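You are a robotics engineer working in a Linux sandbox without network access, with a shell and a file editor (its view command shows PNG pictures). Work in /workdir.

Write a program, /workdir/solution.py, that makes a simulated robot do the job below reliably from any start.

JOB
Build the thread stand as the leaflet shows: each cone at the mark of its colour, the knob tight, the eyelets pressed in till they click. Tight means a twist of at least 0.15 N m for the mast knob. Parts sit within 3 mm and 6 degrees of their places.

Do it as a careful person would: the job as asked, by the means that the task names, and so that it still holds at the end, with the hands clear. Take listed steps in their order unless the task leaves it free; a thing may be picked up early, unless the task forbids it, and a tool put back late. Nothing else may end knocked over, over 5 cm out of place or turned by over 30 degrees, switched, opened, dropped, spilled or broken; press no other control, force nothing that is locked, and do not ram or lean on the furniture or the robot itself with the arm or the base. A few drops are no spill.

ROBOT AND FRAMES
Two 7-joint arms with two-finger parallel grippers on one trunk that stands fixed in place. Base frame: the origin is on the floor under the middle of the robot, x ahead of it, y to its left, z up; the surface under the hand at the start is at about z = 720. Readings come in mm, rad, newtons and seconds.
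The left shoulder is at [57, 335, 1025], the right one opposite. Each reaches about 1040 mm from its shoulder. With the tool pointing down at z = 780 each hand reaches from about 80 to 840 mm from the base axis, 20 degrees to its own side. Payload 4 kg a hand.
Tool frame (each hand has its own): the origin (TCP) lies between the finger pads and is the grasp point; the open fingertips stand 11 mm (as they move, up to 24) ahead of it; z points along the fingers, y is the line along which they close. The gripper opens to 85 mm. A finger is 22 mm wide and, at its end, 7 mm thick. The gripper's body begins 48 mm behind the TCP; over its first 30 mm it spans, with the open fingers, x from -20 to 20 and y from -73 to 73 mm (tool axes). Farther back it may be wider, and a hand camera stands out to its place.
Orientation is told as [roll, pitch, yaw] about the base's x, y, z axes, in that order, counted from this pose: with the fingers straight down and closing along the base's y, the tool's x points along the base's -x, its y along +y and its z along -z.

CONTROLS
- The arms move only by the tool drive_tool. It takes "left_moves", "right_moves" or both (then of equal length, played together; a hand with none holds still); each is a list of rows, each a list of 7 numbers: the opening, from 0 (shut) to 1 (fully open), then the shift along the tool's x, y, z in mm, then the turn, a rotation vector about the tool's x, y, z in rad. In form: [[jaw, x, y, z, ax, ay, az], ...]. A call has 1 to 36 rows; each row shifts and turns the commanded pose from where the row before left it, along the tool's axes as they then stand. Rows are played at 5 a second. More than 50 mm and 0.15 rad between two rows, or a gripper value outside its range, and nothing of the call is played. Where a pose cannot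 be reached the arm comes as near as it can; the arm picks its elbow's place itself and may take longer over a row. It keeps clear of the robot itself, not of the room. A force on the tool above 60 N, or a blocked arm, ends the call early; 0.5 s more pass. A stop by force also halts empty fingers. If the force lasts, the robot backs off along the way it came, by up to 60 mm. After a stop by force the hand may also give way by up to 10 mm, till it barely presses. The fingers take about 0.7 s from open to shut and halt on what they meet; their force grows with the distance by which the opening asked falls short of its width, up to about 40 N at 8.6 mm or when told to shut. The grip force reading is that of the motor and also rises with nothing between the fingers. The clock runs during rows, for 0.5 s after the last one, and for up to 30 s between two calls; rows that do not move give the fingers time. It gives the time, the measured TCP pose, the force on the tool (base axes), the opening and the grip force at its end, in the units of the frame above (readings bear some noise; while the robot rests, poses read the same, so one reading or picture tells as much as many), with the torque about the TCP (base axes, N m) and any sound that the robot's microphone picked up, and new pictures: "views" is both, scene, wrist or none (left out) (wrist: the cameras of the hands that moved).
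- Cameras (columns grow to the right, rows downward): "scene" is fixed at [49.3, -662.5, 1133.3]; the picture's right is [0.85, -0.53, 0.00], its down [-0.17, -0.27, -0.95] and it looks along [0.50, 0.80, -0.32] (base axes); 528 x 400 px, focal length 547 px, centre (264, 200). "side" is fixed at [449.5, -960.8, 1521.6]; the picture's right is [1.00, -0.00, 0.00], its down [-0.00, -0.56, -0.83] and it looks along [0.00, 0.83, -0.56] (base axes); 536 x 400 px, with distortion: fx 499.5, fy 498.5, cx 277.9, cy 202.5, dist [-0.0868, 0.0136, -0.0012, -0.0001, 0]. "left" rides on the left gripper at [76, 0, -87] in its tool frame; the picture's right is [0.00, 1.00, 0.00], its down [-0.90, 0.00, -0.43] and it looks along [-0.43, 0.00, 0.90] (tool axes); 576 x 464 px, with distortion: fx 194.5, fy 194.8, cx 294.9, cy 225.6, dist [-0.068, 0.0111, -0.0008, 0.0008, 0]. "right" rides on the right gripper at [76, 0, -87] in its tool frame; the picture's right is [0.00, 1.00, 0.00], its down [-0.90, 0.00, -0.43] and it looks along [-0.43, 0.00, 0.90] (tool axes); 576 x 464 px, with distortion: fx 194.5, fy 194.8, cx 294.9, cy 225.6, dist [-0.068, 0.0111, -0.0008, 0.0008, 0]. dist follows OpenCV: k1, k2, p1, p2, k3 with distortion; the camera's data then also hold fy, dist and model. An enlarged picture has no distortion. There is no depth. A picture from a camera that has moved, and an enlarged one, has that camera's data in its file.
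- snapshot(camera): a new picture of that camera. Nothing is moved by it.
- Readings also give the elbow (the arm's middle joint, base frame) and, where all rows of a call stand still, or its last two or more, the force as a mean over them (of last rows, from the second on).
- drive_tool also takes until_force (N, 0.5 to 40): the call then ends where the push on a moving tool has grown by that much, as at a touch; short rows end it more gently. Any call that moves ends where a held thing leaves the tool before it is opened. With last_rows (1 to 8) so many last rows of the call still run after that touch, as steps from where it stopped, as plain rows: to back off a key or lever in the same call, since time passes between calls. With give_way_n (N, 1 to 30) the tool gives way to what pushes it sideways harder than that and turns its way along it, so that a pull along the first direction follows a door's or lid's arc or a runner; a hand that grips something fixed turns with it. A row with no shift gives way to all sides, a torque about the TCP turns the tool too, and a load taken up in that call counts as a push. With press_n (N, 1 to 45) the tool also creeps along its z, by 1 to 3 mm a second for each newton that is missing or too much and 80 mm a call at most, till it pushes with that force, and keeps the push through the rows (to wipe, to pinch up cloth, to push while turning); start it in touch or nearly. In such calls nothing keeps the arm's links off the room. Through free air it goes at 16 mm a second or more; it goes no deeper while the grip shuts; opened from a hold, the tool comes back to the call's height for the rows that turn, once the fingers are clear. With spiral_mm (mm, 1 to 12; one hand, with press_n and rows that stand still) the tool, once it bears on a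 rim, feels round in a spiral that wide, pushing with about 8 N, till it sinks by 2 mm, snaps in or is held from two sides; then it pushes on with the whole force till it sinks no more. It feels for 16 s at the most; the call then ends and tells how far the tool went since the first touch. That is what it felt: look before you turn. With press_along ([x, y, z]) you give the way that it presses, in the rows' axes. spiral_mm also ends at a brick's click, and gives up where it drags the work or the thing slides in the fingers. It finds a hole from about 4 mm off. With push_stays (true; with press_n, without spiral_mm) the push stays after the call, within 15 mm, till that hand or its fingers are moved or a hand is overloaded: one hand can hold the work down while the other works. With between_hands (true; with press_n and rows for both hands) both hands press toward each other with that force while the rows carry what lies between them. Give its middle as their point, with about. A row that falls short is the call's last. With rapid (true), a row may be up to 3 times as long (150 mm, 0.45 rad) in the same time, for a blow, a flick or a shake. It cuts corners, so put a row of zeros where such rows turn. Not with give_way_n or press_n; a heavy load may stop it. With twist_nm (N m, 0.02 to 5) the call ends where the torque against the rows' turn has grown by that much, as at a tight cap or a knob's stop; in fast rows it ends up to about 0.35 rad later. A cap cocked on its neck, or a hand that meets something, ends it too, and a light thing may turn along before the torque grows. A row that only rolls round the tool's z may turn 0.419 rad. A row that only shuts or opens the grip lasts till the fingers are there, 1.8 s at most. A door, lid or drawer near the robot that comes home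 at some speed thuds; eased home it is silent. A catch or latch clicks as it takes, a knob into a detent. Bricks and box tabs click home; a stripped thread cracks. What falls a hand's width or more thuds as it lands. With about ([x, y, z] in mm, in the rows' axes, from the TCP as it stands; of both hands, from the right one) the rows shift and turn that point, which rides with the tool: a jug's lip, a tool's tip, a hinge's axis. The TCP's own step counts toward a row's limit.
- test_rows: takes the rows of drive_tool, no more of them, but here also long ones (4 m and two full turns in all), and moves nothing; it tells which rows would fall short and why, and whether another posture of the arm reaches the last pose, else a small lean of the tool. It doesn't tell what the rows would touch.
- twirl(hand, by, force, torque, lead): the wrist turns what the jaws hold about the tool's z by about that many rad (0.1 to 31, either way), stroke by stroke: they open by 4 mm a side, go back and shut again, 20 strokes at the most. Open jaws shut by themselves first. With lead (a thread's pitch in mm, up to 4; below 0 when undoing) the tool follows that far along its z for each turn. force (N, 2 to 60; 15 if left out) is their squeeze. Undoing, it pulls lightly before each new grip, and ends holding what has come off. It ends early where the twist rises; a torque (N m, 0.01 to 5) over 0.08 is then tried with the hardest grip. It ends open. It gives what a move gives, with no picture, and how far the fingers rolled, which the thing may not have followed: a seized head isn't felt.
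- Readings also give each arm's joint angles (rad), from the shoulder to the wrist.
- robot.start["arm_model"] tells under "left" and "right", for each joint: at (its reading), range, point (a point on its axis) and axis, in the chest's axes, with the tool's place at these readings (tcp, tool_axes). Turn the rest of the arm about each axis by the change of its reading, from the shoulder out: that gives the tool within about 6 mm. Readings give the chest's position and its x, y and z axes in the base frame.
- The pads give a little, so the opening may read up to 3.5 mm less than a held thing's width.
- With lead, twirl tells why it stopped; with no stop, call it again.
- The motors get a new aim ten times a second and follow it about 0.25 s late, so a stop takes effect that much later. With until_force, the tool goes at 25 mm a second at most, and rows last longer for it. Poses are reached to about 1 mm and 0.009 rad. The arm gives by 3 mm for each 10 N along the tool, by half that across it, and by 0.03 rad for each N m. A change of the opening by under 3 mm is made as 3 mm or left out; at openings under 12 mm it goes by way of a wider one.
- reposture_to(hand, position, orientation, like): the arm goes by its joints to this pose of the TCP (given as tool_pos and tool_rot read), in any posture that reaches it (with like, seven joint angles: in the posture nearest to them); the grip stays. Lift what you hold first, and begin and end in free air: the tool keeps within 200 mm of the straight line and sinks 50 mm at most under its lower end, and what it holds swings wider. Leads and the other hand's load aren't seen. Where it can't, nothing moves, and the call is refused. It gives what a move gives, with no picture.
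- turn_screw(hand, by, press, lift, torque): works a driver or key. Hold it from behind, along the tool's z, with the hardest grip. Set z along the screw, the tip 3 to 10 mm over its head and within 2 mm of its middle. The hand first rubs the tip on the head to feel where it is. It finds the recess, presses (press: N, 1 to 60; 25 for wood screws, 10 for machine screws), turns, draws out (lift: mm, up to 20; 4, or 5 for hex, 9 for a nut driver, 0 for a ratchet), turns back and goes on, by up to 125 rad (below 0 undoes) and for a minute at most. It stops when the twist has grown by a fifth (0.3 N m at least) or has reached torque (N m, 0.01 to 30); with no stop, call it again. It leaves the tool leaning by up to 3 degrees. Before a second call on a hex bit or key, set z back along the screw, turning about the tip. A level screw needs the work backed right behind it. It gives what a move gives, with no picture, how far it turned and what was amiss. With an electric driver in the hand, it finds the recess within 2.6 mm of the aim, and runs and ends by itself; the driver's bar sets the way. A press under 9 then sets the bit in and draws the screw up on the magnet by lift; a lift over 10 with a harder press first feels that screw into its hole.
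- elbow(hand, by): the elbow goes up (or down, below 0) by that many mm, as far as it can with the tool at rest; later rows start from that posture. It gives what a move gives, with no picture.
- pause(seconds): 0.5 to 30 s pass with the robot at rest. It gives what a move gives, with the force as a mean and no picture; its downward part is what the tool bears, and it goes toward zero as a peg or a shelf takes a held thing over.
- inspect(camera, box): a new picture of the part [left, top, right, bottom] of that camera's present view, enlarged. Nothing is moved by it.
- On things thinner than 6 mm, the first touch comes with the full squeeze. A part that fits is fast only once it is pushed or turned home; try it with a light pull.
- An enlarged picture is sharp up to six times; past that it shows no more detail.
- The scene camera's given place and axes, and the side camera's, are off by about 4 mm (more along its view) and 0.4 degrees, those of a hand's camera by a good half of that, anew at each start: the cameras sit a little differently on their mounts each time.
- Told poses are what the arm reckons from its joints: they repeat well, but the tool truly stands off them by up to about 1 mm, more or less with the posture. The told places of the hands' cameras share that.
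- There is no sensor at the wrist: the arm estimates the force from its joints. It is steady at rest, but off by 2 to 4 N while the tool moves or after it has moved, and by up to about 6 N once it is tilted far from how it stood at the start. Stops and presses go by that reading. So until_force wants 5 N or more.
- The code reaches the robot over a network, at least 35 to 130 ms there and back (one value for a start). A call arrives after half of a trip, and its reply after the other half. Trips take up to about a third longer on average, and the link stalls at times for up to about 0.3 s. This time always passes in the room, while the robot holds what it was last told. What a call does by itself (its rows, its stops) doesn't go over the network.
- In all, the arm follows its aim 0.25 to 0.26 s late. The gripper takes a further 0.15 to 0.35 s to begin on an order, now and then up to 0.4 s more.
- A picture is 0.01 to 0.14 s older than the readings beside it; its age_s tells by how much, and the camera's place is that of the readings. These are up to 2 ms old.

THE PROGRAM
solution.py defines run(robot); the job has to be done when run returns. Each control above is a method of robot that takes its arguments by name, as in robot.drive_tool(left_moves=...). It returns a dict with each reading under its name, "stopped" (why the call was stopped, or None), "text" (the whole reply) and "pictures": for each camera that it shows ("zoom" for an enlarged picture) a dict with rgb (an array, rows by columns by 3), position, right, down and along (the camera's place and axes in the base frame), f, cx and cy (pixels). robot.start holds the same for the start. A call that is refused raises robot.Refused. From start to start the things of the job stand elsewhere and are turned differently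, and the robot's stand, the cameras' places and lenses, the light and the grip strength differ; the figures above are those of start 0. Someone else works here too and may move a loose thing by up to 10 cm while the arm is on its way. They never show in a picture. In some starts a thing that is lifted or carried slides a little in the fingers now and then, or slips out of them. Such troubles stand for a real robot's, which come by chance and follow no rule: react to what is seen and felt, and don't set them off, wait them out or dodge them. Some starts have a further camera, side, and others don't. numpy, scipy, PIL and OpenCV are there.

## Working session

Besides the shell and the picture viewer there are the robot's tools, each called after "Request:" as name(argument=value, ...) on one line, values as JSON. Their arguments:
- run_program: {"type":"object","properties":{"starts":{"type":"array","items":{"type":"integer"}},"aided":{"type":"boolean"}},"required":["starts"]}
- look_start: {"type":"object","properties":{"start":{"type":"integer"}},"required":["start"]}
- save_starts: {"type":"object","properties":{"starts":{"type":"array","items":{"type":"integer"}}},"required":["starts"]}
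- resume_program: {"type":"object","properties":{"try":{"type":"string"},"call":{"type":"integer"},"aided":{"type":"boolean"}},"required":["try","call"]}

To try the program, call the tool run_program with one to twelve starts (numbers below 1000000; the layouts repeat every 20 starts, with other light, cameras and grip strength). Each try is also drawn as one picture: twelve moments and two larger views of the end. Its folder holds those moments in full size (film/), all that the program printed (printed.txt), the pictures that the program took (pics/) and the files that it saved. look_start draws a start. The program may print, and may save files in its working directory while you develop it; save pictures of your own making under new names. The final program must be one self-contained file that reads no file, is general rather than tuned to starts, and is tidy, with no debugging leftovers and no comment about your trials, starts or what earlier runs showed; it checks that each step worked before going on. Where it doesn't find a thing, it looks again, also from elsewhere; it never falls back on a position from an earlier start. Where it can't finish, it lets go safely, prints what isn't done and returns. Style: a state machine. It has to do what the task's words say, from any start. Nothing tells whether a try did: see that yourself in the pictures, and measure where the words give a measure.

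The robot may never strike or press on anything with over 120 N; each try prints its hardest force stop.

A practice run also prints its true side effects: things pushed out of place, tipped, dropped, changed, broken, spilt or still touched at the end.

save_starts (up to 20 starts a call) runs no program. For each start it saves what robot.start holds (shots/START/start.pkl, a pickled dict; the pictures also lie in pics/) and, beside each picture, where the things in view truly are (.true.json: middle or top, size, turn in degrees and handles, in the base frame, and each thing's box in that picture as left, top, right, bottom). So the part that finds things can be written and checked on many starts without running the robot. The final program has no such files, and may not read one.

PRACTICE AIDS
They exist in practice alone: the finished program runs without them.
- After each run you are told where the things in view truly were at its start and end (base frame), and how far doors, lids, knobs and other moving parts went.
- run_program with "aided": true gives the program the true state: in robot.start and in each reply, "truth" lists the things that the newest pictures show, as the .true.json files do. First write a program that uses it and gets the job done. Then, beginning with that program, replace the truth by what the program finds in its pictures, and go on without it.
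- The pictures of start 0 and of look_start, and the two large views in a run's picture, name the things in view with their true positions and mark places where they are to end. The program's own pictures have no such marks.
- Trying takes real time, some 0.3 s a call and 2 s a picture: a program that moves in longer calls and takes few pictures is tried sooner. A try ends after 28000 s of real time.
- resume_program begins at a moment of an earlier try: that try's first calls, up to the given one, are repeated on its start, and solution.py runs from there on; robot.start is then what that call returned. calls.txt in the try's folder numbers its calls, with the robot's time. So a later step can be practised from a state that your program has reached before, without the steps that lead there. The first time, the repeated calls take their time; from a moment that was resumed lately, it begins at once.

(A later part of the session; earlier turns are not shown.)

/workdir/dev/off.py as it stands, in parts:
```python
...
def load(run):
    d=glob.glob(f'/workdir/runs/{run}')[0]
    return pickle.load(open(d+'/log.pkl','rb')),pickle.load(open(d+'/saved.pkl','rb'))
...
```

```bash
cd /workdir; awk -v a=420 -v b=730 '{n=substr($1,2)+0} n>=a&&n<=b' runs/016_start3/log.txt | grep -v -E "settle|line_up|insert|fasten|let_go|spot rack|  F " | cut -c1-230 | head -70; awk -v a=612 -v b=660 '{n=substr($1,2)+0} n>=a&&n<=b' runs/016_start10/log.txt | cut -c1-230
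```

```text
[422 666s]   TRUE mast coupler [540.0, 73.0, 853.0] tilt 1 yaw -90.0 [821.0, 885.0]
[426 672s]   TRUE mast coupler [540.0, 73.0, 842.0] tilt 1 yaw -90.0 [809.0, 874.0]
[428 675s]   TRUE mast coupler [540.0, 73.0, 830.0] tilt 1 yaw -90.0 [797.0, 862.0]
[430 677s]   TRUE mast coupler [539.0, 73.0, 820.0] tilt 1 yaw -90.0 [788.0, 852.0]
[432 680s]   TRUE mast coupler [538.0, 76.0, 819.0] tilt 1 yaw -90.0 [787.0, 851.0]
[436 685s]   TRUE mast coupler [536.0, 78.0, 818.0] tilt 2 yaw -90.0 [785.0, 851.0]
[444 693s]   TRUE mast coupler [536.0, 74.0, 877.0] tilt 2 yaw -90.0 [845.0, 910.0]
[446 698s]   EXP coupler after 28 before lower  [590.0, 73.0, 796.0] t70 y-89.0 | mast c [536.0, 74.0, 877.0] t2 y-90.0 | thread [515.0, -109.0, 798.0] t0 y-95.0
[449 700s]   TRUE mast coupler [536.0, 74.0, 880.0] tilt 2 yaw -90.0 [848.0, 913.0]
[453 704s]   TRUE mast coupler [536.0, 74.0, 883.0] tilt 2 yaw -90.0 [850.0, 915.0]
[455 706s]   EXP coupler after 28 F [-1.6, -1.5, -1.5, -0.6, -1.0] Z [878.4, 880.1, 881.6, 883.3, 884.4] lower  [590.0, 73.0, 796.0] t70 y-89.0 | mast c [536.0, 74.0, 883.0] t2 y-90.0 | thread [515.0, -109.0, 798.0] t0 y-95.0
[457 708s]   TRUE mast coupler [524.0, 69.0, 813.0] tilt 14 yaw -94.0 [779.0, 847.0]
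[458 711s] check:coupler 
[460 712s]   fit v[75] sup 0.08 n 239 moved [-2.    0.13 -0.35] [-0.6  0.2 -0.1]
[460 712s]   fit v[75] sup 0.23 n 239 moved [ 0.14  0.28 -0.85] [-0.2 -0.4  0.9]
[460 712s] TROUBLE Trouble the coupler is not at its place
[460 712s] recover:coupler 
[464 721s] search:coupler 
[467 726s]   fit v[76] sup 0.10 n 262 moved [ 0.39 -1.09 -0.09] [0.4 0.2 0. ]
[467 726s]   fit v[76] sup 0.25 n 263 moved [ 0.54 -0.27  0.98] [ 0.   0.2 -1.3]
[476 735s]   spot coupler []
[476 735s]   spot coupler []
[476 735s]   spot coupler []
[495 761s]   spot coupler ['0.45@[226.  28. 732.]t90', '0.37@[196. -12. 732.]t90', '0.36@[226.  93. 732.]t90', '0.34@[225.  72. 732.]t90']
[495 761s]   spot coupler []
[495 761s]   spot coupler []
[495 761s] TROUBLE Trouble the coupler was not found
[495 761s] recover:coupler 
[499 772s] search:coupler 
[502 778s]   fit v[86] sup 0.09 n 263 moved [ 0.41 -0.91 -0.16] [0.3 0.2 0.1]
[502 778s]   fit v[86] sup 0.26 n 265 moved [ 0.41 -0.2   0.84] [-0.   0.2 -1.1]
[511 786s]   spot coupler []
[511 786s]   spot coupler []
[511 786s]   spot coupler []
[530 813s]   spot coupler ['0.41@[543. 452. 720.]t0', '0.38@[226.  43. 732.]t90', '0.33@[223. 112. 732.]t90', '0.33@[ 200. -149.  732.]t90']
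[530 813s]   spot coupler []
[530 813s]   spot coupler []
[530 813s] TROUBLE Trouble the coupler was not found
[530 813s] recover:coupler 
[534 824s] search:coupler 
[537 829s]   fit v[96] sup 0.09 n 262 moved [-0.14 -1.1  -0.24] [ 0.4 -0.1 -0.1]
[537 829s]   fit v[96] sup 0.25 n 263 moved [ 0.13 -0.37  0.21] [ 0.  -0.  -1.3]
[546 838s]   spot coupler []
[546 838s]   spot coupler []
[546 838s]   spot coupler []
[565 864s]   spot coupler ['0.54@[224. -34. 732.]t90', '0.41@[550. 450. 720.]t0', '0.34@[224. 118. 732.]t90', '0.29@[224.  63. 732.]t90']
[565 864s]   spot coupler []
[565 864s]   spot coupler []
[565 864s] choose:coupler local [223.85 -34.23 731.5 ] yaw -8.1 tilt 90.0
[565 864s] approach:coupler left [167.17 -26.12 745.47] yaw 171.9 tilt 135.0 -> [234.87 112.83 777.26] yaw 30.0 tilt 135.0
[569 882s] TROUBLE Trouble the left hand did not get to its place
[569 882s] recover:coupler 
[574 895s] search:coupler 
[583 906s]   spot coupler ['0.28@[ 199. -101.  732.]t90', '0.27@[ 199. -125.  732.]t90', '0.26@[ 199. -159.  732.]t90']
[583 906s]   spot coupler ['0.30@[350. 126. 746.]t90', '0.20@[350.  78. 746.]t90']
[583 906s]   spot coupler []
[603 938s]   spot coupler ['0.42@[549. 450. 720.]t0', '0.28@[ 199. -158.  732.]t90', '0.28@[ 199. -113.  732.]t90', '0.18@[325.   3. 732.]t90']
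[603 938s]   spot coupler ['0.45@[479.  92. 734.]t0', '0.34@[533.   7. 734.]t0', '0.31@[491.  45. 734.]t0']
[603 938s]   spot coupler ['0.26@[ 442. -102.  752.]t0']
[603 938s] TROUBLE Trouble the coupler was not found
[603 938s] recover:coupler 
[607 951s] search:coupler 
[616 962s]   spot coupler ['0.45@[329. 110. 720.]t0', '0.29@[ 199. -102.  732.]t90', '0.26@[ 199. -159.  732.]t90', '0.26@[ 199. -159.  732.]t90']
[616 962s]   spot coupler []
[616 962s]   spot coupler []
[616 962s] choose:coupler local [329.33 110.12 720.  ] yaw -6.8 tilt 0.0
[616 962s] approach:coupler right [329.33 110.12 778.  ] yaw -6.8 tilt 180.0 -> [539.08  74.85 881.41] yaw 0.6 tilt 178.7
[620 970s]   fit v[118] sup 0.19 n 211 moved [ 0.71 -2.86  0.  ] [ 0.   0.  -0.9]
[620 970s]   fit v[118] sup 0.20 n 211 moved [0.84 0.11 0.  ] [ 0.   0.  -1.2]
[620 970s] TROUBLE Trouble the coupler is not where it was
[615 985s] run_down:knob angle -1.05 in 1.15..-1.05 h 1.20 T [ 0.53  0.21 -0.03] F [1.8 0.4 1.6] j7 -1.18
[616 985s]   TRUE guide arm [648.0, 66.0, 976.0] tilt 4 yaw -90.0 [961.0, 991.0]
[616 985s]   TRUE mast knob [674.0, 65.0, 997.0] tilt 3 yaw -11.0 [989.0, 1006.0]
[618 991s]   TRUE guide arm [645.0, 65.0, 976.0] tilt 5 yaw -90.0 [960.0, 992.0]
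[619 997s] run_down:knob angle -1.05 in 1.15..-1.05 h 0.85 T [0.53 0.   0.19] F [1.5 1.6 0. ] j7 -1.18
[623 1009s] run_down:knob angle -1.05 in 1.15..-1.05 h 0.50 T [0.41 0.13 0.1 ] F [ 1.4  1.2 -0.5] j7 -1.176
[626 1015s]   TRUE mast knob [670.0, 64.0, 997.0] tilt 4 yaw 99.0 [988.0, 1005.0]
[627 1016s]   TRUE threaded mast [676.0, 65.0, 929.0] tilt 4 yaw -91.0 [858.0, 1000.0]
[627 1016s]   TRUE mast knob [672.0, 62.0, 997.0] tilt 4 yaw -28.0 [988.0, 1005.0]
[627 1021s] run_down:knob angle -1.05 in 1.15..-1.05 h 0.15 T [0.54 0.25 0.  ] F [2.6 1.9 0.2] j7 -1.176
[629 1027s] TROUBLE Trouble the right hand did not get to its place
[629 1027s] recover:knob 
[633 1035s] search:knob 
[636 1040s]   fit v[90] sup 0.85 n 275 moved [ 0.96 -3.82  0.02] [ 1.7  0.2 -0. ]
[637 1040s]   fit v[91] sup 0.95 n 179 moved [-0.12 -0.58  0.7 ] [ 0. -0. -0.]
[637 1040s] choose:knob local [ 0.22 -0.56 20.72] yaw -0.0 tilt 1.5
[637 1040s] approach:knob left [ 671.72   63.3  1016.22] yaw -179.5 tilt 169.6 -> [ 671.86   63.9  1015.52] yaw -179.5 tilt 169.6
[641 1048s]   fit v[92] sup 0.97 n 175 moved [-0.75 -0.14  0.  ] [0. 0. 0.]
[642 1048s] grip:knob 
[646 1053s]   settle 2 [-0.   0.1  0.5]6
[648 1056s] fasten:knob w 27.6 F [2.  0.3 0.8] hold [-1.84  0.   27.61] inseat [-0.84 -0.1   0.75] yaw -0.3 tilt 0.1
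[648 1056s] run_down:knob angle -0.01 in 1.19..-2.01 h 0.75 T [-0.14  0.16  0.19] F [2.  0.3 0.8] j7 -0.527
[649 1060s] run_down:knob angle -2.01 in 1.19..-2.01 h 0.44 T [-0.04  0.06 -0.03] F [ 0.2  0.3 -0.1] j7 1.532
[653 1068s]   TRUE guide arm [648.0, 68.0, 978.0] tilt 3 yaw -93.0 [964.0, 992.0]
[653 1076s] run_down:knob angle -2.01 in 1.19..-2.01 h -0.07 T [-0.32 -0.09  0.  ] F [2.4 0.2 0.1] j7 1.531
[657 1085s]   TRUE mast knob [674.0, 67.0, 995.0] tilt 2 yaw -50.0 [987.0, 1004.0]
[657 1085s]   STOP stopped in row 16 (left hand): the torque grew by the amount asked; the commanded pose is now the measured one F [3.7, 0.5, 2.0] at [672.2, 68.0, 1016.5]
[657 1090s] tighten:knob angle -0.37 in 1.19..-2.01 h -0.32 T [0.01 0.28 0.11] F [3.7 0.5 2. ] j7 -0.159
[658 1091s]   F [3.4 0.7 2.2] T [-0.09  0.38  0.14] h 0.8 w 27.6
[660 1093s]   F [4.2 2.8 3.4] T [-0.01  0.13  0.2 ] h 0.6 w 27.6
```

```bash
cd /workdir; f() { awk -v a=$2 -v b=$3 '{n=substr($1,2)+0} n>=a&&n<=b' runs/$1/log.txt | grep -v -E "settle|line_up|fasten|let_go|spot rack|  F |spot.*\[\]" | cut -c1-200; }; f 016_start3 254 296; echo; f 016_start0 338 440
```

```text
[257 425s]   TRUE red thread cone [647.0, 344.0, 858.0] tilt 0 yaw 115.0 [804.0, 912.0]
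[257 427s] carry:red cone w 43.3 F [ 2.1 -0.8 -1.3] hold [-0.03  0.   75.03]
[258 427s]   STOP stopped in row 4 (left hand): the held thing left the tool; the commanded pose is now the measured one F [1.9, 1.1, -0.2] at [646.4, 343.8, 937.7]
[258 429s] TROUBLE Dropped the part left the fingers
[258 429s] recover:red cone 
[262 437s] search:red cone 
[271 447s]   spot red cone ['0.70@[646. 344. 720.]t0', '0.30@[435. 533. 747.]t95', '0.27@[620. 348. 747.]t95', '0.18@[655. 311. 747.]t95']
[271 447s] choose:red cone local [645.77 344.41 720.  ] yaw -0.0 tilt 0.0
[271 447s] approach:red cone left [645.77 344.41 795.  ] yaw 75.0 tilt 180.0 -> [486.01  72.5  817.6 ] yaw 45.5 tilt 180.0
[275 456s]   fit v[55] sup 0.70 n 302 moved [-0.57 -0.4   0.  ] [0. 0. 0.]
[276 456s] grip:red cone 
[283 468s] carry:red cone w 43.3 F [ 1.8 -2.1 -2.1] hold [ 0.15  0.   75.13]
[284 468s]   TRUE red thread cone [487.0, 73.0, 872.0] tilt 0 yaw 87.0 [818.0, 927.0]
[286 475s]   fit v[57] sup 0.54 n 178 moved [ 0.07 -0.07 -0.3 ] [ 0.  0. -0.]
[286 475s]   fit v[57] sup 0.54 n 178 moved [ 0.07 -0.07 -0.3 ] [ 0.  0. -0.]
[287 475s]   fit v[58] sup 0.93 n 114 moved [ 0.44 -0.03  0.  ] [ 0.  0. -0.]
[287 475s] insert:red cone w 43.3 F [2.6 0.8 1.8] hold [ 0.15 -0.1  75.43]
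[288 475s]   TRUE red thread cone [487.0, 72.0, 861.0] tilt 0 yaw 87.0 [807.0, 915.0]
[294 482s]   TRUE red thread cone [487.0, 73.0, 797.0] tilt 0 yaw 87.0 [743.0, 851.0]
[294 482s]   STOP stopped in row 27 (left hand): the force on the tool changed by as much as was asked; the commanded pose now l F [1.7, -2.9, 0.1] at [487.1, 72.4, 818.4]

[338 504s]   fit v[66] sup 0.95 n 94 moved [-0.18  0.    0.  ] [0. 0. 0.]
[338 504s] grip:red cone 
[345 513s]   STOP stopped in row 8 (left hand): the held thing left the tool; the commanded pose is now the measured one F [-0.2, -0.1, 1.0] at [535.7, 372.0, 859.8]
[345 515s] TROUBLE Dropped the part left the fingers
[345 515s] recover:red cone 
[349 526s] search:red cone 
[358 535s]   spot red cone ['0.70@[535. 371. 720.]t0', '0.42@[290. 475. 747.]t95', '0.26@[529. 347. 747.]t95', '0.18@[545. 371. 747.]t95']
[358 535s]   spot red cone ['0.23@[610. 364. 761.]t95']
[358 535s] choose:red cone local [535.24 370.87 720.  ] yaw -0.0 tilt 0.0
[358 535s] approach:red cone left [535.24 370.87 795.  ] yaw 75.0 tilt 180.0 -> [479.24 109.75 817.6 ] yaw 40.1 tilt 180.0
[362 542s]   fit v[70] sup 0.73 n 304 moved [-0.09  0.1   0.  ] [0. 0. 0.]
[363 542s]   fit v[71] sup 0.94 n 93 moved [-0.38  0.18  0.  ] [0. 0. 0.]
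[363 542s] grip:red cone 
[370 551s]   TRUE red thread cone [535.0, 370.0, 857.0] tilt 0 yaw -89.0 [803.0, 911.0]
[370 553s] carry:red cone w 42.8 F [-0.2  0.3  0.8] hold [-0.05  0.   75.03]
[371 553s]   TRUE red thread cone [478.0, 109.0, 873.0] tilt 0 yaw -124.0 [819.0, 927.0]
[373 559s]   fit v[72] sup 0.43 n 175 moved [ 0.29 -0.34 -0.02] [-0.1 -0.1 -0. ]
[373 559s]   fit v[72] sup 0.43 n 175 moved [ 0.29 -0.34 -0.02] [-0.1 -0.1 -0. ]
[374 559s]   fit v[73] sup 0.83 n 112 moved [-0.06 -0.22  0.  ] [ 0.   0.  -0.1]
[374 559s] insert:red cone w 42.8 F [-0.7 -0.8  1.3] hold [-0.05 -0.45 75.05]
[375 559s]   TRUE red thread cone [479.0, 109.0, 861.0] tilt 0 yaw -124.0 [807.0, 915.0]
[377 561s]   TRUE red thread cone [479.0, 109.0, 797.0] tilt 0 yaw -124.0 [743.0, 851.0]
[380 572s] check:red cone 
[382 574s]   fit v[74] sup 0.84 n 314 moved [0.35 0.18 1.25] [ 0.1 -0.2 -0. ]
[382 574s] choose:red cone local [ 0.33  0.21 22.6 ] yaw 0.0 tilt 0.2
[382 574s] approach:blue cone left [444.96 383.95 795.  ] yaw 60.0 tilt 180.0 -> [485.91 187.23 817.6 ] yaw 40.0 tilt 180.0
[386 578s]   fit v[75] sup 0.84 n 307 moved [ 0.27 -0.43  0.  ] [0. 0. 0.]
[387 578s] grip:blue cone 
[394 587s]   TRUE blue thread cone [444.0, 383.0, 858.0] tilt 0 yaw -111.0 [804.0, 912.0]
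[394 590s] carry:blue cone w 43.5 F [-0.1 -1.2 -1.3] hold [-0.41  0.   75.3 ]
[395 590s]   TRUE blue thread cone [454.0, 368.0, 774.0] tilt 0 yaw -114.0 [720.0, 828.0]
[395 590s]   STOP stopped in row 7 (left hand): the held thing left the tool; the commanded pose is now the measured one F [-0.2, 0.6, 1.0] at [452.3, 344.6, 920.1]
[395 590s]   HEARD heard: thud
[395 591s] TROUBLE Dropped the part left the fingers
[395 591s] recover:blue cone 
[399 598s] search:blue cone 
[408 606s]   spot blue cone ['0.75@[455. 369. 720.]t0', '0.24@[430. 376. 747.]t95', '0.18@[386. 351. 747.]t95', '0.18@[463. 339. 747.]t95']
[408 606s]   spot blue cone ['0.30@[381. 205. 761.]t95']
[408 606s] choose:blue cone local [454.69 369.   720.  ] yaw -0.0 tilt 0.0
[408 606s] approach:blue cone left [454.69 369.   795.  ] yaw 60.0 tilt 180.0 -> [485.91 187.23 817.6 ] yaw 40.0 tilt 180.0
[412 615s]   fit v[80] sup 0.84 n 307 moved [ 0.21 -0.04  0.  ] [0. 0. 0.]
[413 615s] grip:blue cone 
[420 624s]   TRUE blue thread cone [454.0, 367.0, 858.0] tilt 0 yaw -114.0 [804.0, 912.0]
[420 626s] carry:blue cone w 44.0 F [-0.5 -0.5 -0.7] hold [-0.17  0.   74.61]
[421 626s]   TRUE blue thread cone [485.0, 186.0, 873.0] tilt 0 yaw -134.0 [819.0, 927.0]
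[423 631s]   fit v[82] sup 0.46 n 179 moved [ 0.11 -0.13 -0.03] [ 0.  0. -0.]
[423 631s]   fit v[82] sup 0.46 n 179 moved [ 0.11 -0.13 -0.03] [ 0.  0. -0.]
[424 631s]   fit v[83] sup 0.81 n 123 moved [0.07 0.4  0.  ] [0. 0. 0.]
[424 631s] insert:blue cone w 44.0 F [-0.2 -0.1  2. ] hold [-0.17 -0.16 74.64]
[425 631s]   TRUE blue thread cone [486.0, 187.0, 861.0] tilt 0 yaw -134.0 [807.0, 915.0]
[427 634s]   TRUE blue thread cone [486.0, 187.0, 797.0] tilt 0 yaw -134.0 [743.0, 851.0]
[427 634s]   STOP stopped in row 28 (left hand): the force on the tool changed by as much as was asked; the commanded pose now l F [-1.4, 0.2, 3.1] at [486.4, 187.2, 817.7]
[430 644s] check:blue cone 
[432 645s]   fit v[84] sup 0.79 n 312 moved [0.62 0.09 1.22] [ 0.1 -0.1 -0. ]
[432 645s] choose:blue cone local [ 0.61 78.14 22.6 ] yaw 0.0 tilt 0.2
[432 645s] approach:lower mast right [476.58 -90.16 839.  ] yaw -4.1 tilt 180.0 -> [533.05 105.28 846.  ] yaw -4.9 tilt 180.0
[437 657s]   fit v[85] sup 0.81 n 188 moved [-0.14  0.59  0.  ] [0. 0. 1.]
[438 657s]   fit v[86] sup 0.88 n 34 moved [-0.17  0.06  0.  ] [0. 0. 0.]
[438 657s]   fit v[86] sup 0.88 n 55 moved [-0.2  0.   0. ] [ 0.   0.  -0.4]
[438 657s] grip:lower mast 
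```

```bash
cd /workdir; f() { awk -v a=$2 -v b=$3 '{n=substr($1,2)+0} n>=a&&n<=b' runs/$1/log.txt | grep -v -E "line_up|fasten|let_go|spot rack|  F |spot.*\[\]" | cut -c1-200; }; f 016_start0 80 175
```

```text
[80 133s]   TRUE rubber pad [472.0, 31.0, 739.0] tilt 0 yaw -132.0 [734.0, 743.0]
[83 143s] check:pad 
[85 144s]   fit v[19] sup 0.91 n 148 moved [-0.43 -0.04  0.77] [ 0.  -0.2  0. ]
[85 144s] choose:pad local [ -0.43 -78.08  14.  ] yaw 0.0 tilt 0.2
[85 144s] approach:pad left [341.28 390.32 742.6 ] yaw 60.0 tilt 180.0 -> [479.41 109.67 756.6 ] yaw 25.1 tilt 180.0
[89 151s]   fit v[20] sup 1.00 n 173 moved [ 0.16 -0.12  0.  ] [0. 0. 0.]
[90 151s]   fit v[21] sup 0.88 n 97 moved [ 0.21 -0.22  0.  ] [0. 0. 0.]
[90 151s] grip:pad 
[94 156s]   settle 2 [-0.7  0.2 -0.2]3
[97 158s]   TRUE rubber pad [341.0, 389.0, 808.0] tilt 0 yaw 94.0 [803.0, 812.0]
[97 160s] carry:pad w 51.5 F [-0.3 -0.1  0. ] hold [ 0.11  0.   23.39]
[98 160s]   TRUE rubber pad [478.0, 109.0, 823.0] tilt 0 yaw 58.0 [818.0, 827.0]
[100 167s]   fit v[22] sup 0.72 n 148 moved [ 0.1  -0.22 -0.27] [-0. -0. -0.]
[101 167s]   fit v[23] sup 0.86 n 170 moved [-0.24 -0.39  0.  ] [0. 0. 0.]
[101 167s] insert:pad w 51.5 F [-0.6 -0.1  1.4] hold [ 0.11 -0.25 23.66]
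[102 167s]   TRUE rubber pad [478.0, 109.0, 810.0] tilt 0 yaw 58.0 [805.0, 815.0]
[105 171s]   settle 2 [-0.   0.1  0.3]3
[106 171s]   TRUE rubber pad [479.0, 108.0, 806.0] tilt 0 yaw 58.0 [801.0, 811.0]
[106 171s]   STOP stopped in row 5 (left hand): the force on the tool changed by as much as was asked; the commanded pose now li F [-1.2, 0.4, 2.8] at [479.9, 109.0, 824.7]
[107 173s] try_again:pad w 51.5 F [-0.8  0.2  2.3] hold [ 0.11 -0.25 23.66] inseat [ 0.24  0.11 67.37] yaw -0.1 tilt 0.1
[110 176s]   fit v[24] sup 0.72 n 149 moved [ 0.04 -0.08  0.  ] [-0. -0. -0.]
[111 176s]   fit v[25] sup 0.85 n 173 moved [0.17 0.19 0.  ] [ 0.  0. -0.]
[111 176s] insert:pad w 51.5 F [-1.2  0.2 -0.1] hold [ 0.11 -0.33 23.65]
[112 176s]   TRUE rubber pad [480.0, 109.0, 812.0] tilt 0 yaw 58.0 [807.0, 816.0]
[113 178s]   settle 1 [ 0.1 -0.1 -0.4]2
[114 178s]   STOP stopped in row 5 (left hand): the force on the tool changed by as much as was asked; the commanded pose now li F [-0.4, -0.1, 3.1] at [480.3, 109.2, 825.1]
[115 180s] try_again:pad w 51.5 F [-0.2 -0.2  3.1] hold [ 0.11 -0.33 23.65] inseat [ 1.12  0.18 67.9 ] yaw -0.1 tilt 0.1
[116 180s]   TRUE rubber pad [481.0, 109.0, 824.0] tilt 0 yaw 58.0 [819.0, 828.0]
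[118 183s]   fit v[26] sup 0.69 n 148 moved [ 0.01 -0.01 -0.03] [-0. -0. -0.]
[119 183s]   fit v[27] sup 0.84 n 175 moved [-0.04 -0.05  0.  ] [0. 0. 0.]
[119 183s] insert:pad w 51.5 F [-1.7 -0.3 -0.6] hold [ 0.11 -0.34 23.69]
[125 188s]   settle 3 [ 0.4 -0.1  0.7]6
[126 188s]   TRUE rubber pad [478.0, 109.0, 785.0] tilt 0 yaw 59.0 [781.0, 790.0]
[126 188s]   STOP stopped in row 13 (left hand): the force on the tool changed by as much as was asked; the commanded pose now l F [1.5, -0.4, 0.8] at [478.6, 109.1, 804.0]
[127 193s] try_again:pad w 51.5 F [ 3.  -0.2  0.8] hold [ 0.11 -0.34 23.69] inseat [-0.91 -0.11 46.83] yaw 0.3 tilt 0.3
[130 195s]   fit v[28] sup 0.72 n 148 moved [ 0.01 -0.02  0.06] [-0. -0. -0.]
[131 195s]   fit v[29] sup 0.86 n 164 moved [-0.17 -0.09  0.  ] [0. 0. 0.]
[131 195s] insert:pad w 51.5 F [-0.3  0.4 -0.1] hold [ 0.11 -0.37 23.62]
[137 201s]   settle 3 [-0.4 -0.1  0.3]5
[138 201s]   TRUE rubber pad [482.0, 110.0, 808.0] tilt 0 yaw 59.0 [804.0, 813.0]
[138 201s]   STOP stopped in row 4 (left hand): the force on the tool changed by as much as was asked; the commanded pose now li F [-1.6, 0.2, 2.6] at [482.7, 110.4, 827.3]
[139 204s] try_again:pad w 51.5 F [-1.7  0.1  2.2] hold [ 0.11 -0.37 23.62] inseat [ 3.38  1.89 69.59] yaw 0.2 tilt 0.2
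[142 206s]   fit v[30] sup 0.72 n 148 moved [-0.    0.01 -0.03] [ 0.  0. -0.]
[143 206s]   fit v[31] sup 0.82 n 177 moved [-0.12  0.19  0.  ] [ 0.  0. -0.]
[144 206s]   TRUE rubber pad [475.0, 108.0, 825.0] tilt 0 yaw 58.0 [820.0, 829.0]
[145 208s]   settle 1 [ 0.  -0.5 -0.4]7
[146 208s]   fit v[32] sup 0.71 n 147 moved [ 0.01 -0.01 -0.02] [-0. -0. -0.]
[147 208s]   fit v[33] sup 0.85 n 167 moved [-0.07  0.03  0.  ] [ 0.  0. -0.]
[147 208s] insert:pad w 51.5 F [-0.6  1.7  0.7] hold [ 0.11 -0.37 23.68]
[148 208s]   TRUE rubber pad [475.0, 108.0, 812.0] tilt 0 yaw 58.0 [807.0, 816.0]
[149 210s]   settle 1 [-0.  -0.2  0. ]7
[150 210s]   TRUE rubber pad [476.0, 108.0, 808.0] tilt 0 yaw 58.0 [803.0, 813.0]
[150 210s]   STOP stopped in row 5 (left hand): the force on the tool changed by as much as was asked; the commanded pose now li F [1.0, 0.6, 2.4] at [476.9, 108.1, 826.8]
[151 212s] try_again:pad w 51.5 F [1.2 0.4 1.8] hold [ 0.11 -0.37 23.68] inseat [-2.15 -1.3  69.15] yaw -0.3 tilt 0.3
[152 213s] TROUBLE Trouble the pad does not go in
[152 213s] recover:pad 
[153 213s]   TRUE rubber pad [476.0, 108.0, 908.0] tilt 0 yaw 58.0 [903.0, 912.0]
[153 216s] carry:pad w 51.5 F [-0.9 -0.4  0.9] hold [ 0.11 -0.37 23.68]
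[154 216s]   TRUE rubber pad [361.0, 288.0, 750.0] tilt 0 yaw 93.0 [746.0, 755.0]
[156 222s]   fit v[34] sup 0.74 n 149 moved [-0.06  0.03  0.04] [-0. -0. -0.]
[156 222s] insert:pad w 51.5 F [-0.5 -0.1  1.7] hold [ 0.11 -0.31 23.64]
[157 222s]   TRUE rubber pad [360.0, 288.0, 728.0] tilt 0 yaw 93.0 [723.0, 732.0]
[159 224s]   TRUE rubber pad [363.0, 288.0, 728.0] tilt 0 yaw 94.0 [723.0, 733.0]
[160 226s]   settle 2 [-0.4  0.5 -0.3]9
[163 230s] choose:pad local [362.63 289.9  720.  ] yaw 30.0 tilt 0.0
[163 230s] approach:pad left [362.63 289.9  742.6 ] yaw 45.0 tilt 180.0 -> [478.94 109.55 756.6 ] yaw 25.1 tilt 180.0
[167 234s]   fit v[35] sup 1.00 n 174 moved [-0.26 -0.16  0.  ] [0. 0. 0.]
[168 234s]   fit v[36] sup 1.00 n 79 moved [ 0.13 -0.66  0.  ] [0. 0. 0.]
[168 234s]   fit v[36] sup 1.00 n 74 moved [ 0.29 -0.52  0.  ] [0. 0. 0.]
[168 234s] grip:pad 
[172 239s]   settle 2 [-0.  -0.1  0.3]6
[175 244s] carry:pad w 50.8 F [ 0.3 -0.6  0.9] hold [ 0.06  0.   22.59]
```

```bash
cd /workdir; grep -H -E "try_again|spiral" runs/01[56]*/log.txt | sed 's/runs\///; s/\/log.txt//; s/hold \[[^]]*\]//' | cut -c1-190; echo; grep -H "fasten" runs/016*/log.txt | sed 's/runs\///; s/\/log.txt//; s/hold \[[^]]*\]//; s/\[[0-9]* [0-9]*s\] fasten//' | awk '{$1=substr($1,10)}1' | sort -t: -k3,3 | cut -c1-140
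```

```text
015_start0:[82 137s] try_again:pad w 50.8 F [-1.2 -2.6  2. ]  inseat [-0.78  0.37 70.54] yaw 0.1 tilt 0.3
015_start0:[94 148s] try_again:pad w 50.8 F [-1.3 -2.1  2.7]  inseat [-0.66  0.13 70.26] yaw -0.0 tilt 0.4
015_start0:[104 156s] try_again:pad w 50.8 F [-1.1 -1.4  1.5]  inseat [-0.47 -0.08 70.37] yaw -0.1 tilt 0.3
015_start0:[116 167s] try_again:pad w 50.8 F [-1.9 -1.   1.9]  inseat [-0.5  -0.07 70.33] yaw 0.2 tilt 0.2
015_start0:[154 212s] try_again:pad w 50.5 F [-1.2 -0.1  0.7]  inseat [ 0.01 -0.57 69.22] yaw 0.1 tilt 0.2
015_start0:[201 268s] try_again:pad w 51.5 F [-0.5 -1.2  1.1]  inseat [-0.64 -0.39 68.53] yaw 0.0 tilt 0.1
015_start0:[213 278s] try_again:pad w 51.5 F [1.2 0.5 3. ]  inseat [-0.43 -0.56 68.83] yaw -0.1 tilt 0.5
015_start0:[227 291s] try_again:pad w 51.5 F [-1.5  0.4  0.4]  inseat [-0.77 -0.37 68.27] yaw -0.0 tilt 0.4
015_start0:[239 302s] try_again:pad w 51.5 F [0.1 0.7 1.8]  inseat [-0.32 -0.27 68.53] yaw -0.1 tilt 0.4
015_start0:[279 346s] try_again:pad w 50.8 F [0.3 0.5 0.1]  inseat [ 0.16  0.07 68.21] yaw 0.1 tilt 0.5
015_start0:[287 353s] try_again:pad w 50.8 F [-0.1  0.7  2.1]  inseat [ 0.14 -0.46 68.56] yaw 0.2 tilt 0.3
015_start10:[113 188s] try_again:pad w 50.8 F [ 0.3 -0.9  1.8]  inseat [ 0.27 -0.09 68.95] yaw -0.0 tilt 0.3
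015_start10:[347 542s] try_again:lower mast w 12.0 F [-0.5 -0.5  1.5]  inseat [ 0.95  0.36 37.98] yaw 0.0 tilt 0.5
015_start10:[359 554s] try_again:lower mast w 12.0 F [2.1 0.  0.4]  inseat [ 0.14 -0.39 38.7 ] yaw 0.0 tilt 0.3
015_start10:[487 763s] try_again:knob w 26.4 F [ 0.5 -1.   4.9]  inseat [-0.41 -0.04  8.53] yaw 0.1 tilt 0.6
015_start3:[352 572s] try_again:lower mast w 11.8 F [1.9 1.4 1.6]  inseat [ 0.41  0.18 37.58] yaw -0.2 tilt 0.6
015_start3:[366 586s] try_again:lower mast w 11.8 F [0.7 0.  0. ]  inseat [ 0.31 -0.48 38.49] yaw -0.2 tilt 0.1
015_start3:[388 623s] try_again:lower mast w 11.8 F [0.2 0.  0.2]  inseat [-0.58  0.45 38.21] yaw 0.2 tilt 0.4
015_start3:[398 633s] try_again:lower mast w 11.8 F [ 0.1 -0.9  1.1]  inseat [ 0.07  0.37 37.94] yaw 0.2 tilt 0.3
015_start3:[501 770s] try_again:threaded mast w 11.8 F [ 0.2 -0.7 -1.4]  inseat [ 0.36  0.36 27.19] yaw -0.3 tilt 0.3
016_start0:[107 173s] try_again:pad w 51.5 F [-0.8  0.2  2.3]  inseat [ 0.24  0.11 67.37] yaw -0.1 tilt 0.1
016_start0:[115 180s] try_again:pad w 51.5 F [-0.2 -0.2  3.1]  inseat [ 1.12  0.18 67.9 ] yaw -0.1 tilt 0.1
016_start0:[127 193s] try_again:pad w 51.5 F [ 3.  -0.2  0.8]  inseat [-0.91 -0.11 46.83] yaw 0.3 tilt 0.3
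016_start0:[139 204s] try_again:pad w 51.5 F [-1.7  0.1  2.2]  inseat [ 3.38  1.89 69.59] yaw 0.2 tilt 0.2
016_start0:[151 212s] try_again:pad w 51.5 F [1.2 0.4 1.8]  inseat [-2.15 -1.3  69.15] yaw -0.3 tilt 0.3
016_start10:[333 534s] try_again:lower mast w 12.0 F [ 0.3 -0.2  1. ]  inseat [ 0.11 -0.31 22.1 ] yaw 0.2 tilt 0.3
016_start16:[719 1114s] try_again:eyelet w 15.6 F [-0.2  0.8  2. ]  inseat [0.08 0.45 6.74] yaw 0.5 tilt 0.9

16::blue cone w 42.8 F [-1.8 0.7 -0.4] inseat [-0.24 0.28 0.26] yaw 0.2 tilt 0.1
10::blue cone w 42.8 F [1. 0.5 2.5] inseat [-0.2 0.1 0.59] yaw -0.2 tilt 0.1
3::blue cone w 43.7 F [ 2.1 -0.5 1. ] inseat [-0.41 -0.6 0.38] yaw 0.0 tilt 0.1
0::blue cone w 44.0 F [-1.4 0.1 2.6] inseat [0.19 0.03 0.57] yaw -0.0 tilt 0.1
10::cone holder w 30.0 F [-0.7 0. 1.2] inseat [0.68 0.46 0.24] yaw -0.0 tilt 0.1
16::cone holder w 30.0 F [0.1 0.3 1.9] inseat [0.1 0.53 0.62] yaw 0.1 tilt 0.2
3::cone holder w 30.3 F [ 0.6 -0.8 6.5] inseat [ 0.17 0.18 -0.44] yaw -0.1 tilt 0.4
3::cone holder w 30.3 F [-1.4 -0.1 2.6] inseat [-0.68 -0.09 0.71] yaw 0.2 tilt 0.1
16::cone holder w 30.4 F [-0.1 -0.7 1.8] inseat [-0.44 -0.09 0.01] yaw -0.2 tilt 0.3
10::cone holder w 30.4 F [0.2 0.2 4.4] inseat [-0.54 0.35 0.05] yaw -0.1 tilt 0.2
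0::cone holder w 30.5 F [-1.4 2. 1.9] inseat [0.62 0.15 0.31] yaw 0.0 tilt 0.1
3::cone holder w 30.7 F [-1. -0.2 2.7] inseat [-0.2 -0.22 0.67] yaw -0.2 tilt 0.2
10::cone holder w 30.8 F [ 0.1 -0.7 3.8] inseat [-0.05 0.22 0.47] yaw -0.0 tilt 0.1
16::cone holder w 30.8 F [-0.4 -0.7 1.4] inseat [-0.48 0.01 0.43] yaw -0.1 tilt 0.3
0::cone holder w 30.8 F [-1.1 -0.5 6.9] inseat [0.54 0.11 0.49] yaw 0.1 tilt 0.3
0::cone holder w 30.8 F [-1.2 -1.4 2.8] inseat [-0.03 0. 0.62] yaw -0.3 tilt 0.4
0::coupler w 22.8 F [-0.9 -0.1 3.3] inseat [0.73 0.51 0.43] yaw -0.3 tilt 0.2
16::coupler w 22.8 F [1.6 2.2 5.5] inseat [-0.35 0.87 0.15] yaw 0.4 tilt 0.4
10::coupler w 23.2 F [ 0.6 -1.5 4.3] inseat [ 0.68 0.58 -0. ] yaw -0.1 tilt 0.2
3::coupler w 23.3 F [-0.1 1.2 1.5] inseat [ 0.37 -0.26 -1.99] yaw -0.1 tilt 0.2
10::eyelet w 15.6 F [ 0.6 -0.5 1.6] inseat [0.09 0.38 1.51] yaw 0.2 tilt 0.6
16::eyelet w 15.6 F [ 1.9 -0.5 0. ] inseat [0.14 0.16 1.03] yaw -0.1 tilt 0.3
16::eyelet w 15.6 F [-0.2 0.4 2.5] inseat [-0.34 -0.13 1.57] yaw -0.2 tilt 0.6
10::eyelet w 15.6 F [1.1 0.7 4.6] inseat [0. 0.05 1.48] yaw 0.0 tilt 0.7
10::eyelet w 15.6 F [2. 0.3 1.8] inseat [ 0.16 -0.48 1.28] yaw -0.3 tilt 0.3
0::eyelet w 16.0 F [-0.8 -0.6 2.5] inseat [0.53 0.05 0.67] yaw -0.5 tilt 0.3
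0::eyelet w 16.0 F [-0.9 -1.1 2.1] inseat [ 0.15 -0.12 0.88] yaw 1.1 tilt 0.2
0::eyelet w 16.0 F [-1.9 0.3 2. ] inseat [-0.24 0.23 1.47] yaw -0.1 tilt 0.2
16::eyelet w 16.0 F [0.6 2.2 1.9] inseat [-0.38 -0.06 1.54] yaw -0.4 tilt 0.4
0::guide arm w 24.0 F [-1.5 0.1 4. ] inseat [ 0.14 -0.21 -0.06] yaw -0.2 tilt 0.2
16::guide arm w 24.0 F [0.4 0.9 4.3] inseat [ 0.75 0.44 -0.05] yaw 0.3 tilt 0.2
10::guide arm w 24.0 F [1.3 0. 4.9] inseat [-0.56 0.02 -0.28] yaw -0.1 tilt 0.3
0::knob w 27.5 F [-1.3 -1.1 2.6] inseat [ 0.39 -0.74 6.11] yaw -0.0 tilt 0.2
16::knob w 27.6 F [1.3 1.2 4.8] inseat [-0.27 0.35 5.94] yaw 0.1 tilt 0.4
10::knob w 27.6 F [2. 0.3 0.8] inseat [-0.84 -0.1 0.75] yaw -0.3 tilt 0.1
10::knob w 28.0 F [ 0.3 -0.2 1.2] inseat [0.15 0.48 5.22] yaw -0.1 tilt 0.1
3::lower mast w 11.8 F [ 1.5 -1.1 4.2] inseat [-0.1 0.53 0.13] yaw 0.1 tilt 0.2
10::lower mast w 12.0 F [ 3.9 -1.5 1.7] inseat [-0.06 0.49 -2.7 ] yaw 0.1 tilt 0.3
16::lower mast w 12.0 F [-0.2 -1.3 5.6] inseat [-0.18 0.43 0.47] yaw 0.2 tilt 0.3
0::lower mast w 12.0 F [-1.4 -0.7 4.3] inseat [0.03 0.16 0.04] yaw 0.1 tilt 0.2
16::pad w 50.4 F [-0.5 0.1 -0.6] inseat [0.25 0.09 0.53] yaw 0.4 tilt 0.1
16::pad w 50.4 F [-1.9 -0.3 1.3] inseat [-0.34 0.16 0.68] yaw -0.2 tilt 0.0
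10::pad w 50.4 F [1.6 0.3 2.1] inseat [ 0.18 -0.27 0.71] yaw -0.2 tilt 0.4
0::pad w 50.8 F [-1.4 0.9 2.8] inseat [0.22 0. 0.45] yaw 0.1 tilt 0.3
10::pad w 50.8 F [1.6 0.2 1.8] inseat [-0.58 -0.54 3.59] yaw -0.1 tilt 0.3
10::pad w 51.2 F [ 0.6 -0.6 2.3] inseat [-0.51 -0.57 0.58] yaw 0.0 tilt 0.4
0::pad w 51.5 F [-0.4 -0.2 2.4] inseat [-0.21 0.08 0.76] yaw -0.2 tilt 0.1
0::pad w 51.5 F [-0.8 -0.6 1.7] inseat [-0.18 -0.24 0.54] yaw 0.1 tilt 0.3
16::pad w 51.6 F [ 0. -0.6 -2.5] inseat [-0.17 -0.23 0.28] yaw -0.2 tilt 0.2
3::pad w 52.2 F [ 1.3 -0.6 1.4] inseat [0.36 0.58 0.94] yaw -0.2 tilt 0.1
3::pad w 52.2 F [ 3. 1. -0.1] inseat [0.2 0.22 0.69] yaw -0.1 tilt 0.3
3::pad w 52.2 F [1.2 0.4 3.3] inseat [-0.19 0.25 0.26] yaw -0.1 tilt 0.2
10::red cone w 42.8 F [ 1.1 -0.1 4.1] inseat [1.05 0.23 0.12] yaw -0.1 tilt 0.3
0::red cone w 42.8 F [-1.4 1.4 7.2] inseat [ 0.29 -0.15 0.36] yaw 0.1 tilt 0.1
3::red cone w 43.3 F [ 1.4 -2.9 0.1] inseat [0.75 0.3 0.15] yaw 0.1 tilt 0.1
16::red cone w 44.0 F [-0.2 0.5 -0.4] inseat [-0.26 0.51 0.63] yaw 0.0 tilt 0.4
16::threaded mast w 12.0 F [ 1.3 -0.1 5.1] inseat [0.19 0.76 0.59] yaw 0.1 tilt 0.3
10::threaded mast w 12.0 F [ 1.4 -0.2 5.7] inseat [ 1.2 0.31 -0. ] yaw -0.1 tilt 0.1
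0::threaded mast w 12.0 F [-1.7 0.8 1.2] inseat [-0.32 0.36 0.33] yaw -0.2 tilt 0.2
16::yellow cone w 42.8 F [-0.9 1.8 3.8] inseat [ 0.54 -0.22 -0.07] yaw 0.4 tilt 0.2
10::yellow cone w 43.2 F [-0.9 1.1 6. ] inseat [0.6 0.12 0.01] yaw -0.1 tilt 0.1
3::yellow cone w 43.7 F [1.7 1.3 2.2] inseat [ 0.05 -0.32 0.63] yaw -0.1 tilt 0.1
0::yellow cone w 44.0 F [-1.8 1.1 6.9] inseat [0.13 0.19 0.23] yaw 0.1 tilt 0.1
```

```bash
cd /workdir; cat > dev/stat.py <<'E'
import pickle,glob,sys,collections,numpy as np
D=collections.defaultdict(list)
for d in sum([sorted(glob.glob(f'/workdir/runs/{a}')) for a in sys.argv[1:]],[]):
    L=pickle.load(open(d+'/log.pkl','rb')); prev=None; k=0
    for e in L:
        k=k+1 if e['tag']==prev else 0; prev=e['tag']
        t=e['tag'].replace('yellow ','').replace('red ','').replace('blue ','')
        if e['fits'] and t.split(':')[0] in('check','approach','line_up','review') and not(t.startswith('approach') and k%2):
            if t.startswith('review'): D[t]+=[f['support'] for f in e['fits']]
            else: D[t+(' host' if t.startswith('line') and k%2 else '')].append(max(f['support'] for f in e['fits']))
for t in sorted(D): v=sorted(D[t]); print(f'{t:30s} n {len(v):3d} med {np.median(v):.2f} low',' '.join(f'{x:.2f}' for x in v[:9]))
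E
mv dev/stat.py dev/stats.py; python3 dev/stats.py '016*' '015*'; grep -A45 "review" runs/016_start16/log.txt | cut -c1-130 | head -30
```

```text
approach:cone                  n  24 med 0.77 low 0.70 0.70 0.70 0.71 0.72 0.73 0.74 0.75 0.75
approach:cone holder           n  24 med 1.00 low 0.00 0.28 0.34 0.97 0.97 0.98 0.98 0.98 0.99
approach:coupler               n   9 med 0.89 low 0.20 0.83 0.86 0.86 0.89 0.92 0.93 0.96 0.97
approach:eyelet                n  14 med 1.00 low 0.99 0.99 1.00 1.00 1.00 1.00 1.00 1.00 1.00
approach:guide arm             n   6 med 0.81 low 0.65 0.76 0.79 0.82 0.88 0.92
approach:knob                  n   6 med 0.98 low 0.78 0.80 0.97 0.98 1.00 1.00
approach:lower mast            n  10 med 0.81 low 0.74 0.79 0.80 0.81 0.81 0.81 0.83 0.83 0.83
approach:pad                   n  24 med 1.00 low 0.95 0.97 0.97 0.97 0.97 0.97 0.98 0.98 0.98
approach:threaded mast         n   6 med 0.92 low 0.85 0.89 0.92 0.93 0.95 0.97
check:cone                     n  21 med 0.83 low 0.78 0.79 0.79 0.79 0.79 0.80 0.80 0.80 0.81
check:cone holder              n  21 med 0.91 low 0.81 0.82 0.84 0.84 0.85 0.85 0.87 0.90 0.90
check:coupler                  n   7 med 0.94 low 0.23 0.92 0.94 0.94 0.94 0.95 0.96
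check:eyelet                   n  24 med 0.94 low 0.60 0.85 0.89 0.89 0.90 0.91 0.92 0.92 0.92
check:guide arm                n   6 med 0.87 low 0.38 0.75 0.85 0.89 0.90 0.90
check:knob                     n   8 med 0.95 low 0.73 0.86 0.89 0.94 0.95 0.95 0.95 0.95
check:lower mast               n   7 med 0.76 low 0.42 0.62 0.75 0.76 0.76 0.77 0.77
check:pad                      n  21 med 0.91 low 0.90 0.90 0.90 0.90 0.90 0.91 0.91 0.91 0.91
check:threaded mast            n   6 med 0.84 low 0.79 0.83 0.84 0.84 0.90 1.00
line_up:cone                   n  21 med 0.49 low 0.43 0.43 0.44 0.46 0.46 0.48 0.48 0.48 0.48
line_up:cone holder            n  21 med 0.94 low 0.84 0.85 0.88 0.89 0.90 0.91 0.91 0.92 0.92
line_up:cone holder host       n  21 med 0.84 low 0.78 0.79 0.79 0.80 0.82 0.82 0.82 0.83 0.83
line_up:cone host              n  21 med 0.86 low 0.81 0.83 0.83 0.83 0.83 0.85 0.85 0.85 0.85
line_up:coupler                n   7 med 0.79 low 0.76 0.78 0.79 0.79 0.83 0.86 0.86
line_up:coupler host           n   7 med 0.83 low 0.56 0.73 0.76 0.83 0.83 0.85 0.89
line_up:eyelet                 n  13 med 0.91 low 0.73 0.73 0.77 0.88 0.89 0.90 0.91 0.95 0.95
line_up:eyelet host            n  13 med 0.90 low 0.82 0.86 0.87 0.88 0.88 0.90 0.90 0.91 0.92
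line_up:guide arm              n  12 med 0.77 low 0.68 0.70 0.74 0.74 0.77 0.77 0.78 0.84 0.86
line_up:guide arm host         n   6 med 0.96 low 0.87 0.96 0.96 0.97 0.97 0.98
line_up:knob                   n   8 med 0.89 low 0.69 0.73 0.77 0.85 0.94 0.94 0.98 0.99
line_up:knob host              n   8 med 0.86 low 0.36 0.82 0.84 0.86 0.86 0.86 0.89 0.91
line_up:lower mast             n  17 med 0.86 low 0.66 0.68 0.69 0.71 0.71 0.79 0.79 0.85 0.86
line_up:lower mast host        n  16 med 0.85 low 0.76 0.76 0.77 0.81 0.84 0.84 0.84 0.85 0.86
line_up:pad                    n  47 med 0.82 low 0.60 0.63 0.64 0.66 0.66 0.68 0.69 0.71 0.71
line_up:pad host               n  44 med 0.84 low 0.77 0.78 0.80 0.81 0.81 0.82 0.82 0.82 0.82
line_up:threaded mast          n   7 med 0.88 low 0.86 0.86 0.88 0.88 0.89 0.94 0.95
line_up:threaded mast host     n   7 med 0.82 low 0.76 0.78 0.80 0.82 0.93 0.94 0.94
review                         n  84 med 0.91 low 0.08 0.08 0.08 0.20 0.20 0.20 0.64 0.64 0.64
[1019 1403s] review 
[1029 1420s]   fit v[156, 157, 158] sup 0.92 n 302 moved [-0.98 -0.97  0.58] [-0.2  0.3 -0.1]
[1029 1420s]   fit v[156, 157, 158] sup 0.95 n 275 moved [-0.66 -0.45  0.57] [-0.1  0.2 -0.1]
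[1029 1420s]   fit v[156, 157, 158] sup 0.98 n 233 moved [-0.08 -0.13  0.39] [-0.1  0.2 -0.1]
[1029 1420s]   fit v[156, 157, 158] sup 0.94 n 105 moved [-1.33 -0.45  0.13] [ 0.7 -2.  -0.5]
[1029 1420s]   fit v[156, 157, 158] sup 0.20 n 470 moved [ 0.72  0.95 -0.42] [0.1 1.5 0.3]
[1029 1420s]   fit v[156, 157, 158] sup 0.77 n 453 moved [-0.46 -0.59 -0.45] [-0.1  1.8  0.3]
[1029 1420s]   fit v[156, 157, 158] sup 0.98 n 57 moved [-0.26 -0.06  0.25] [ 0.1 -0.   0.1]
[1029 1420s]   fit v[156, 157, 158] sup 0.65 n 144 moved [-0.86  0.04  0.01] [-0.1 -0.2 -0.1]
[1029 1420s]   fit v[156, 157, 158] sup 0.64 n 144 moved [-0.02  0.04  0.01] [-0.1 -0.2 -0.1]
[1029 1420s] finish 
[1031 1427s] report 
```

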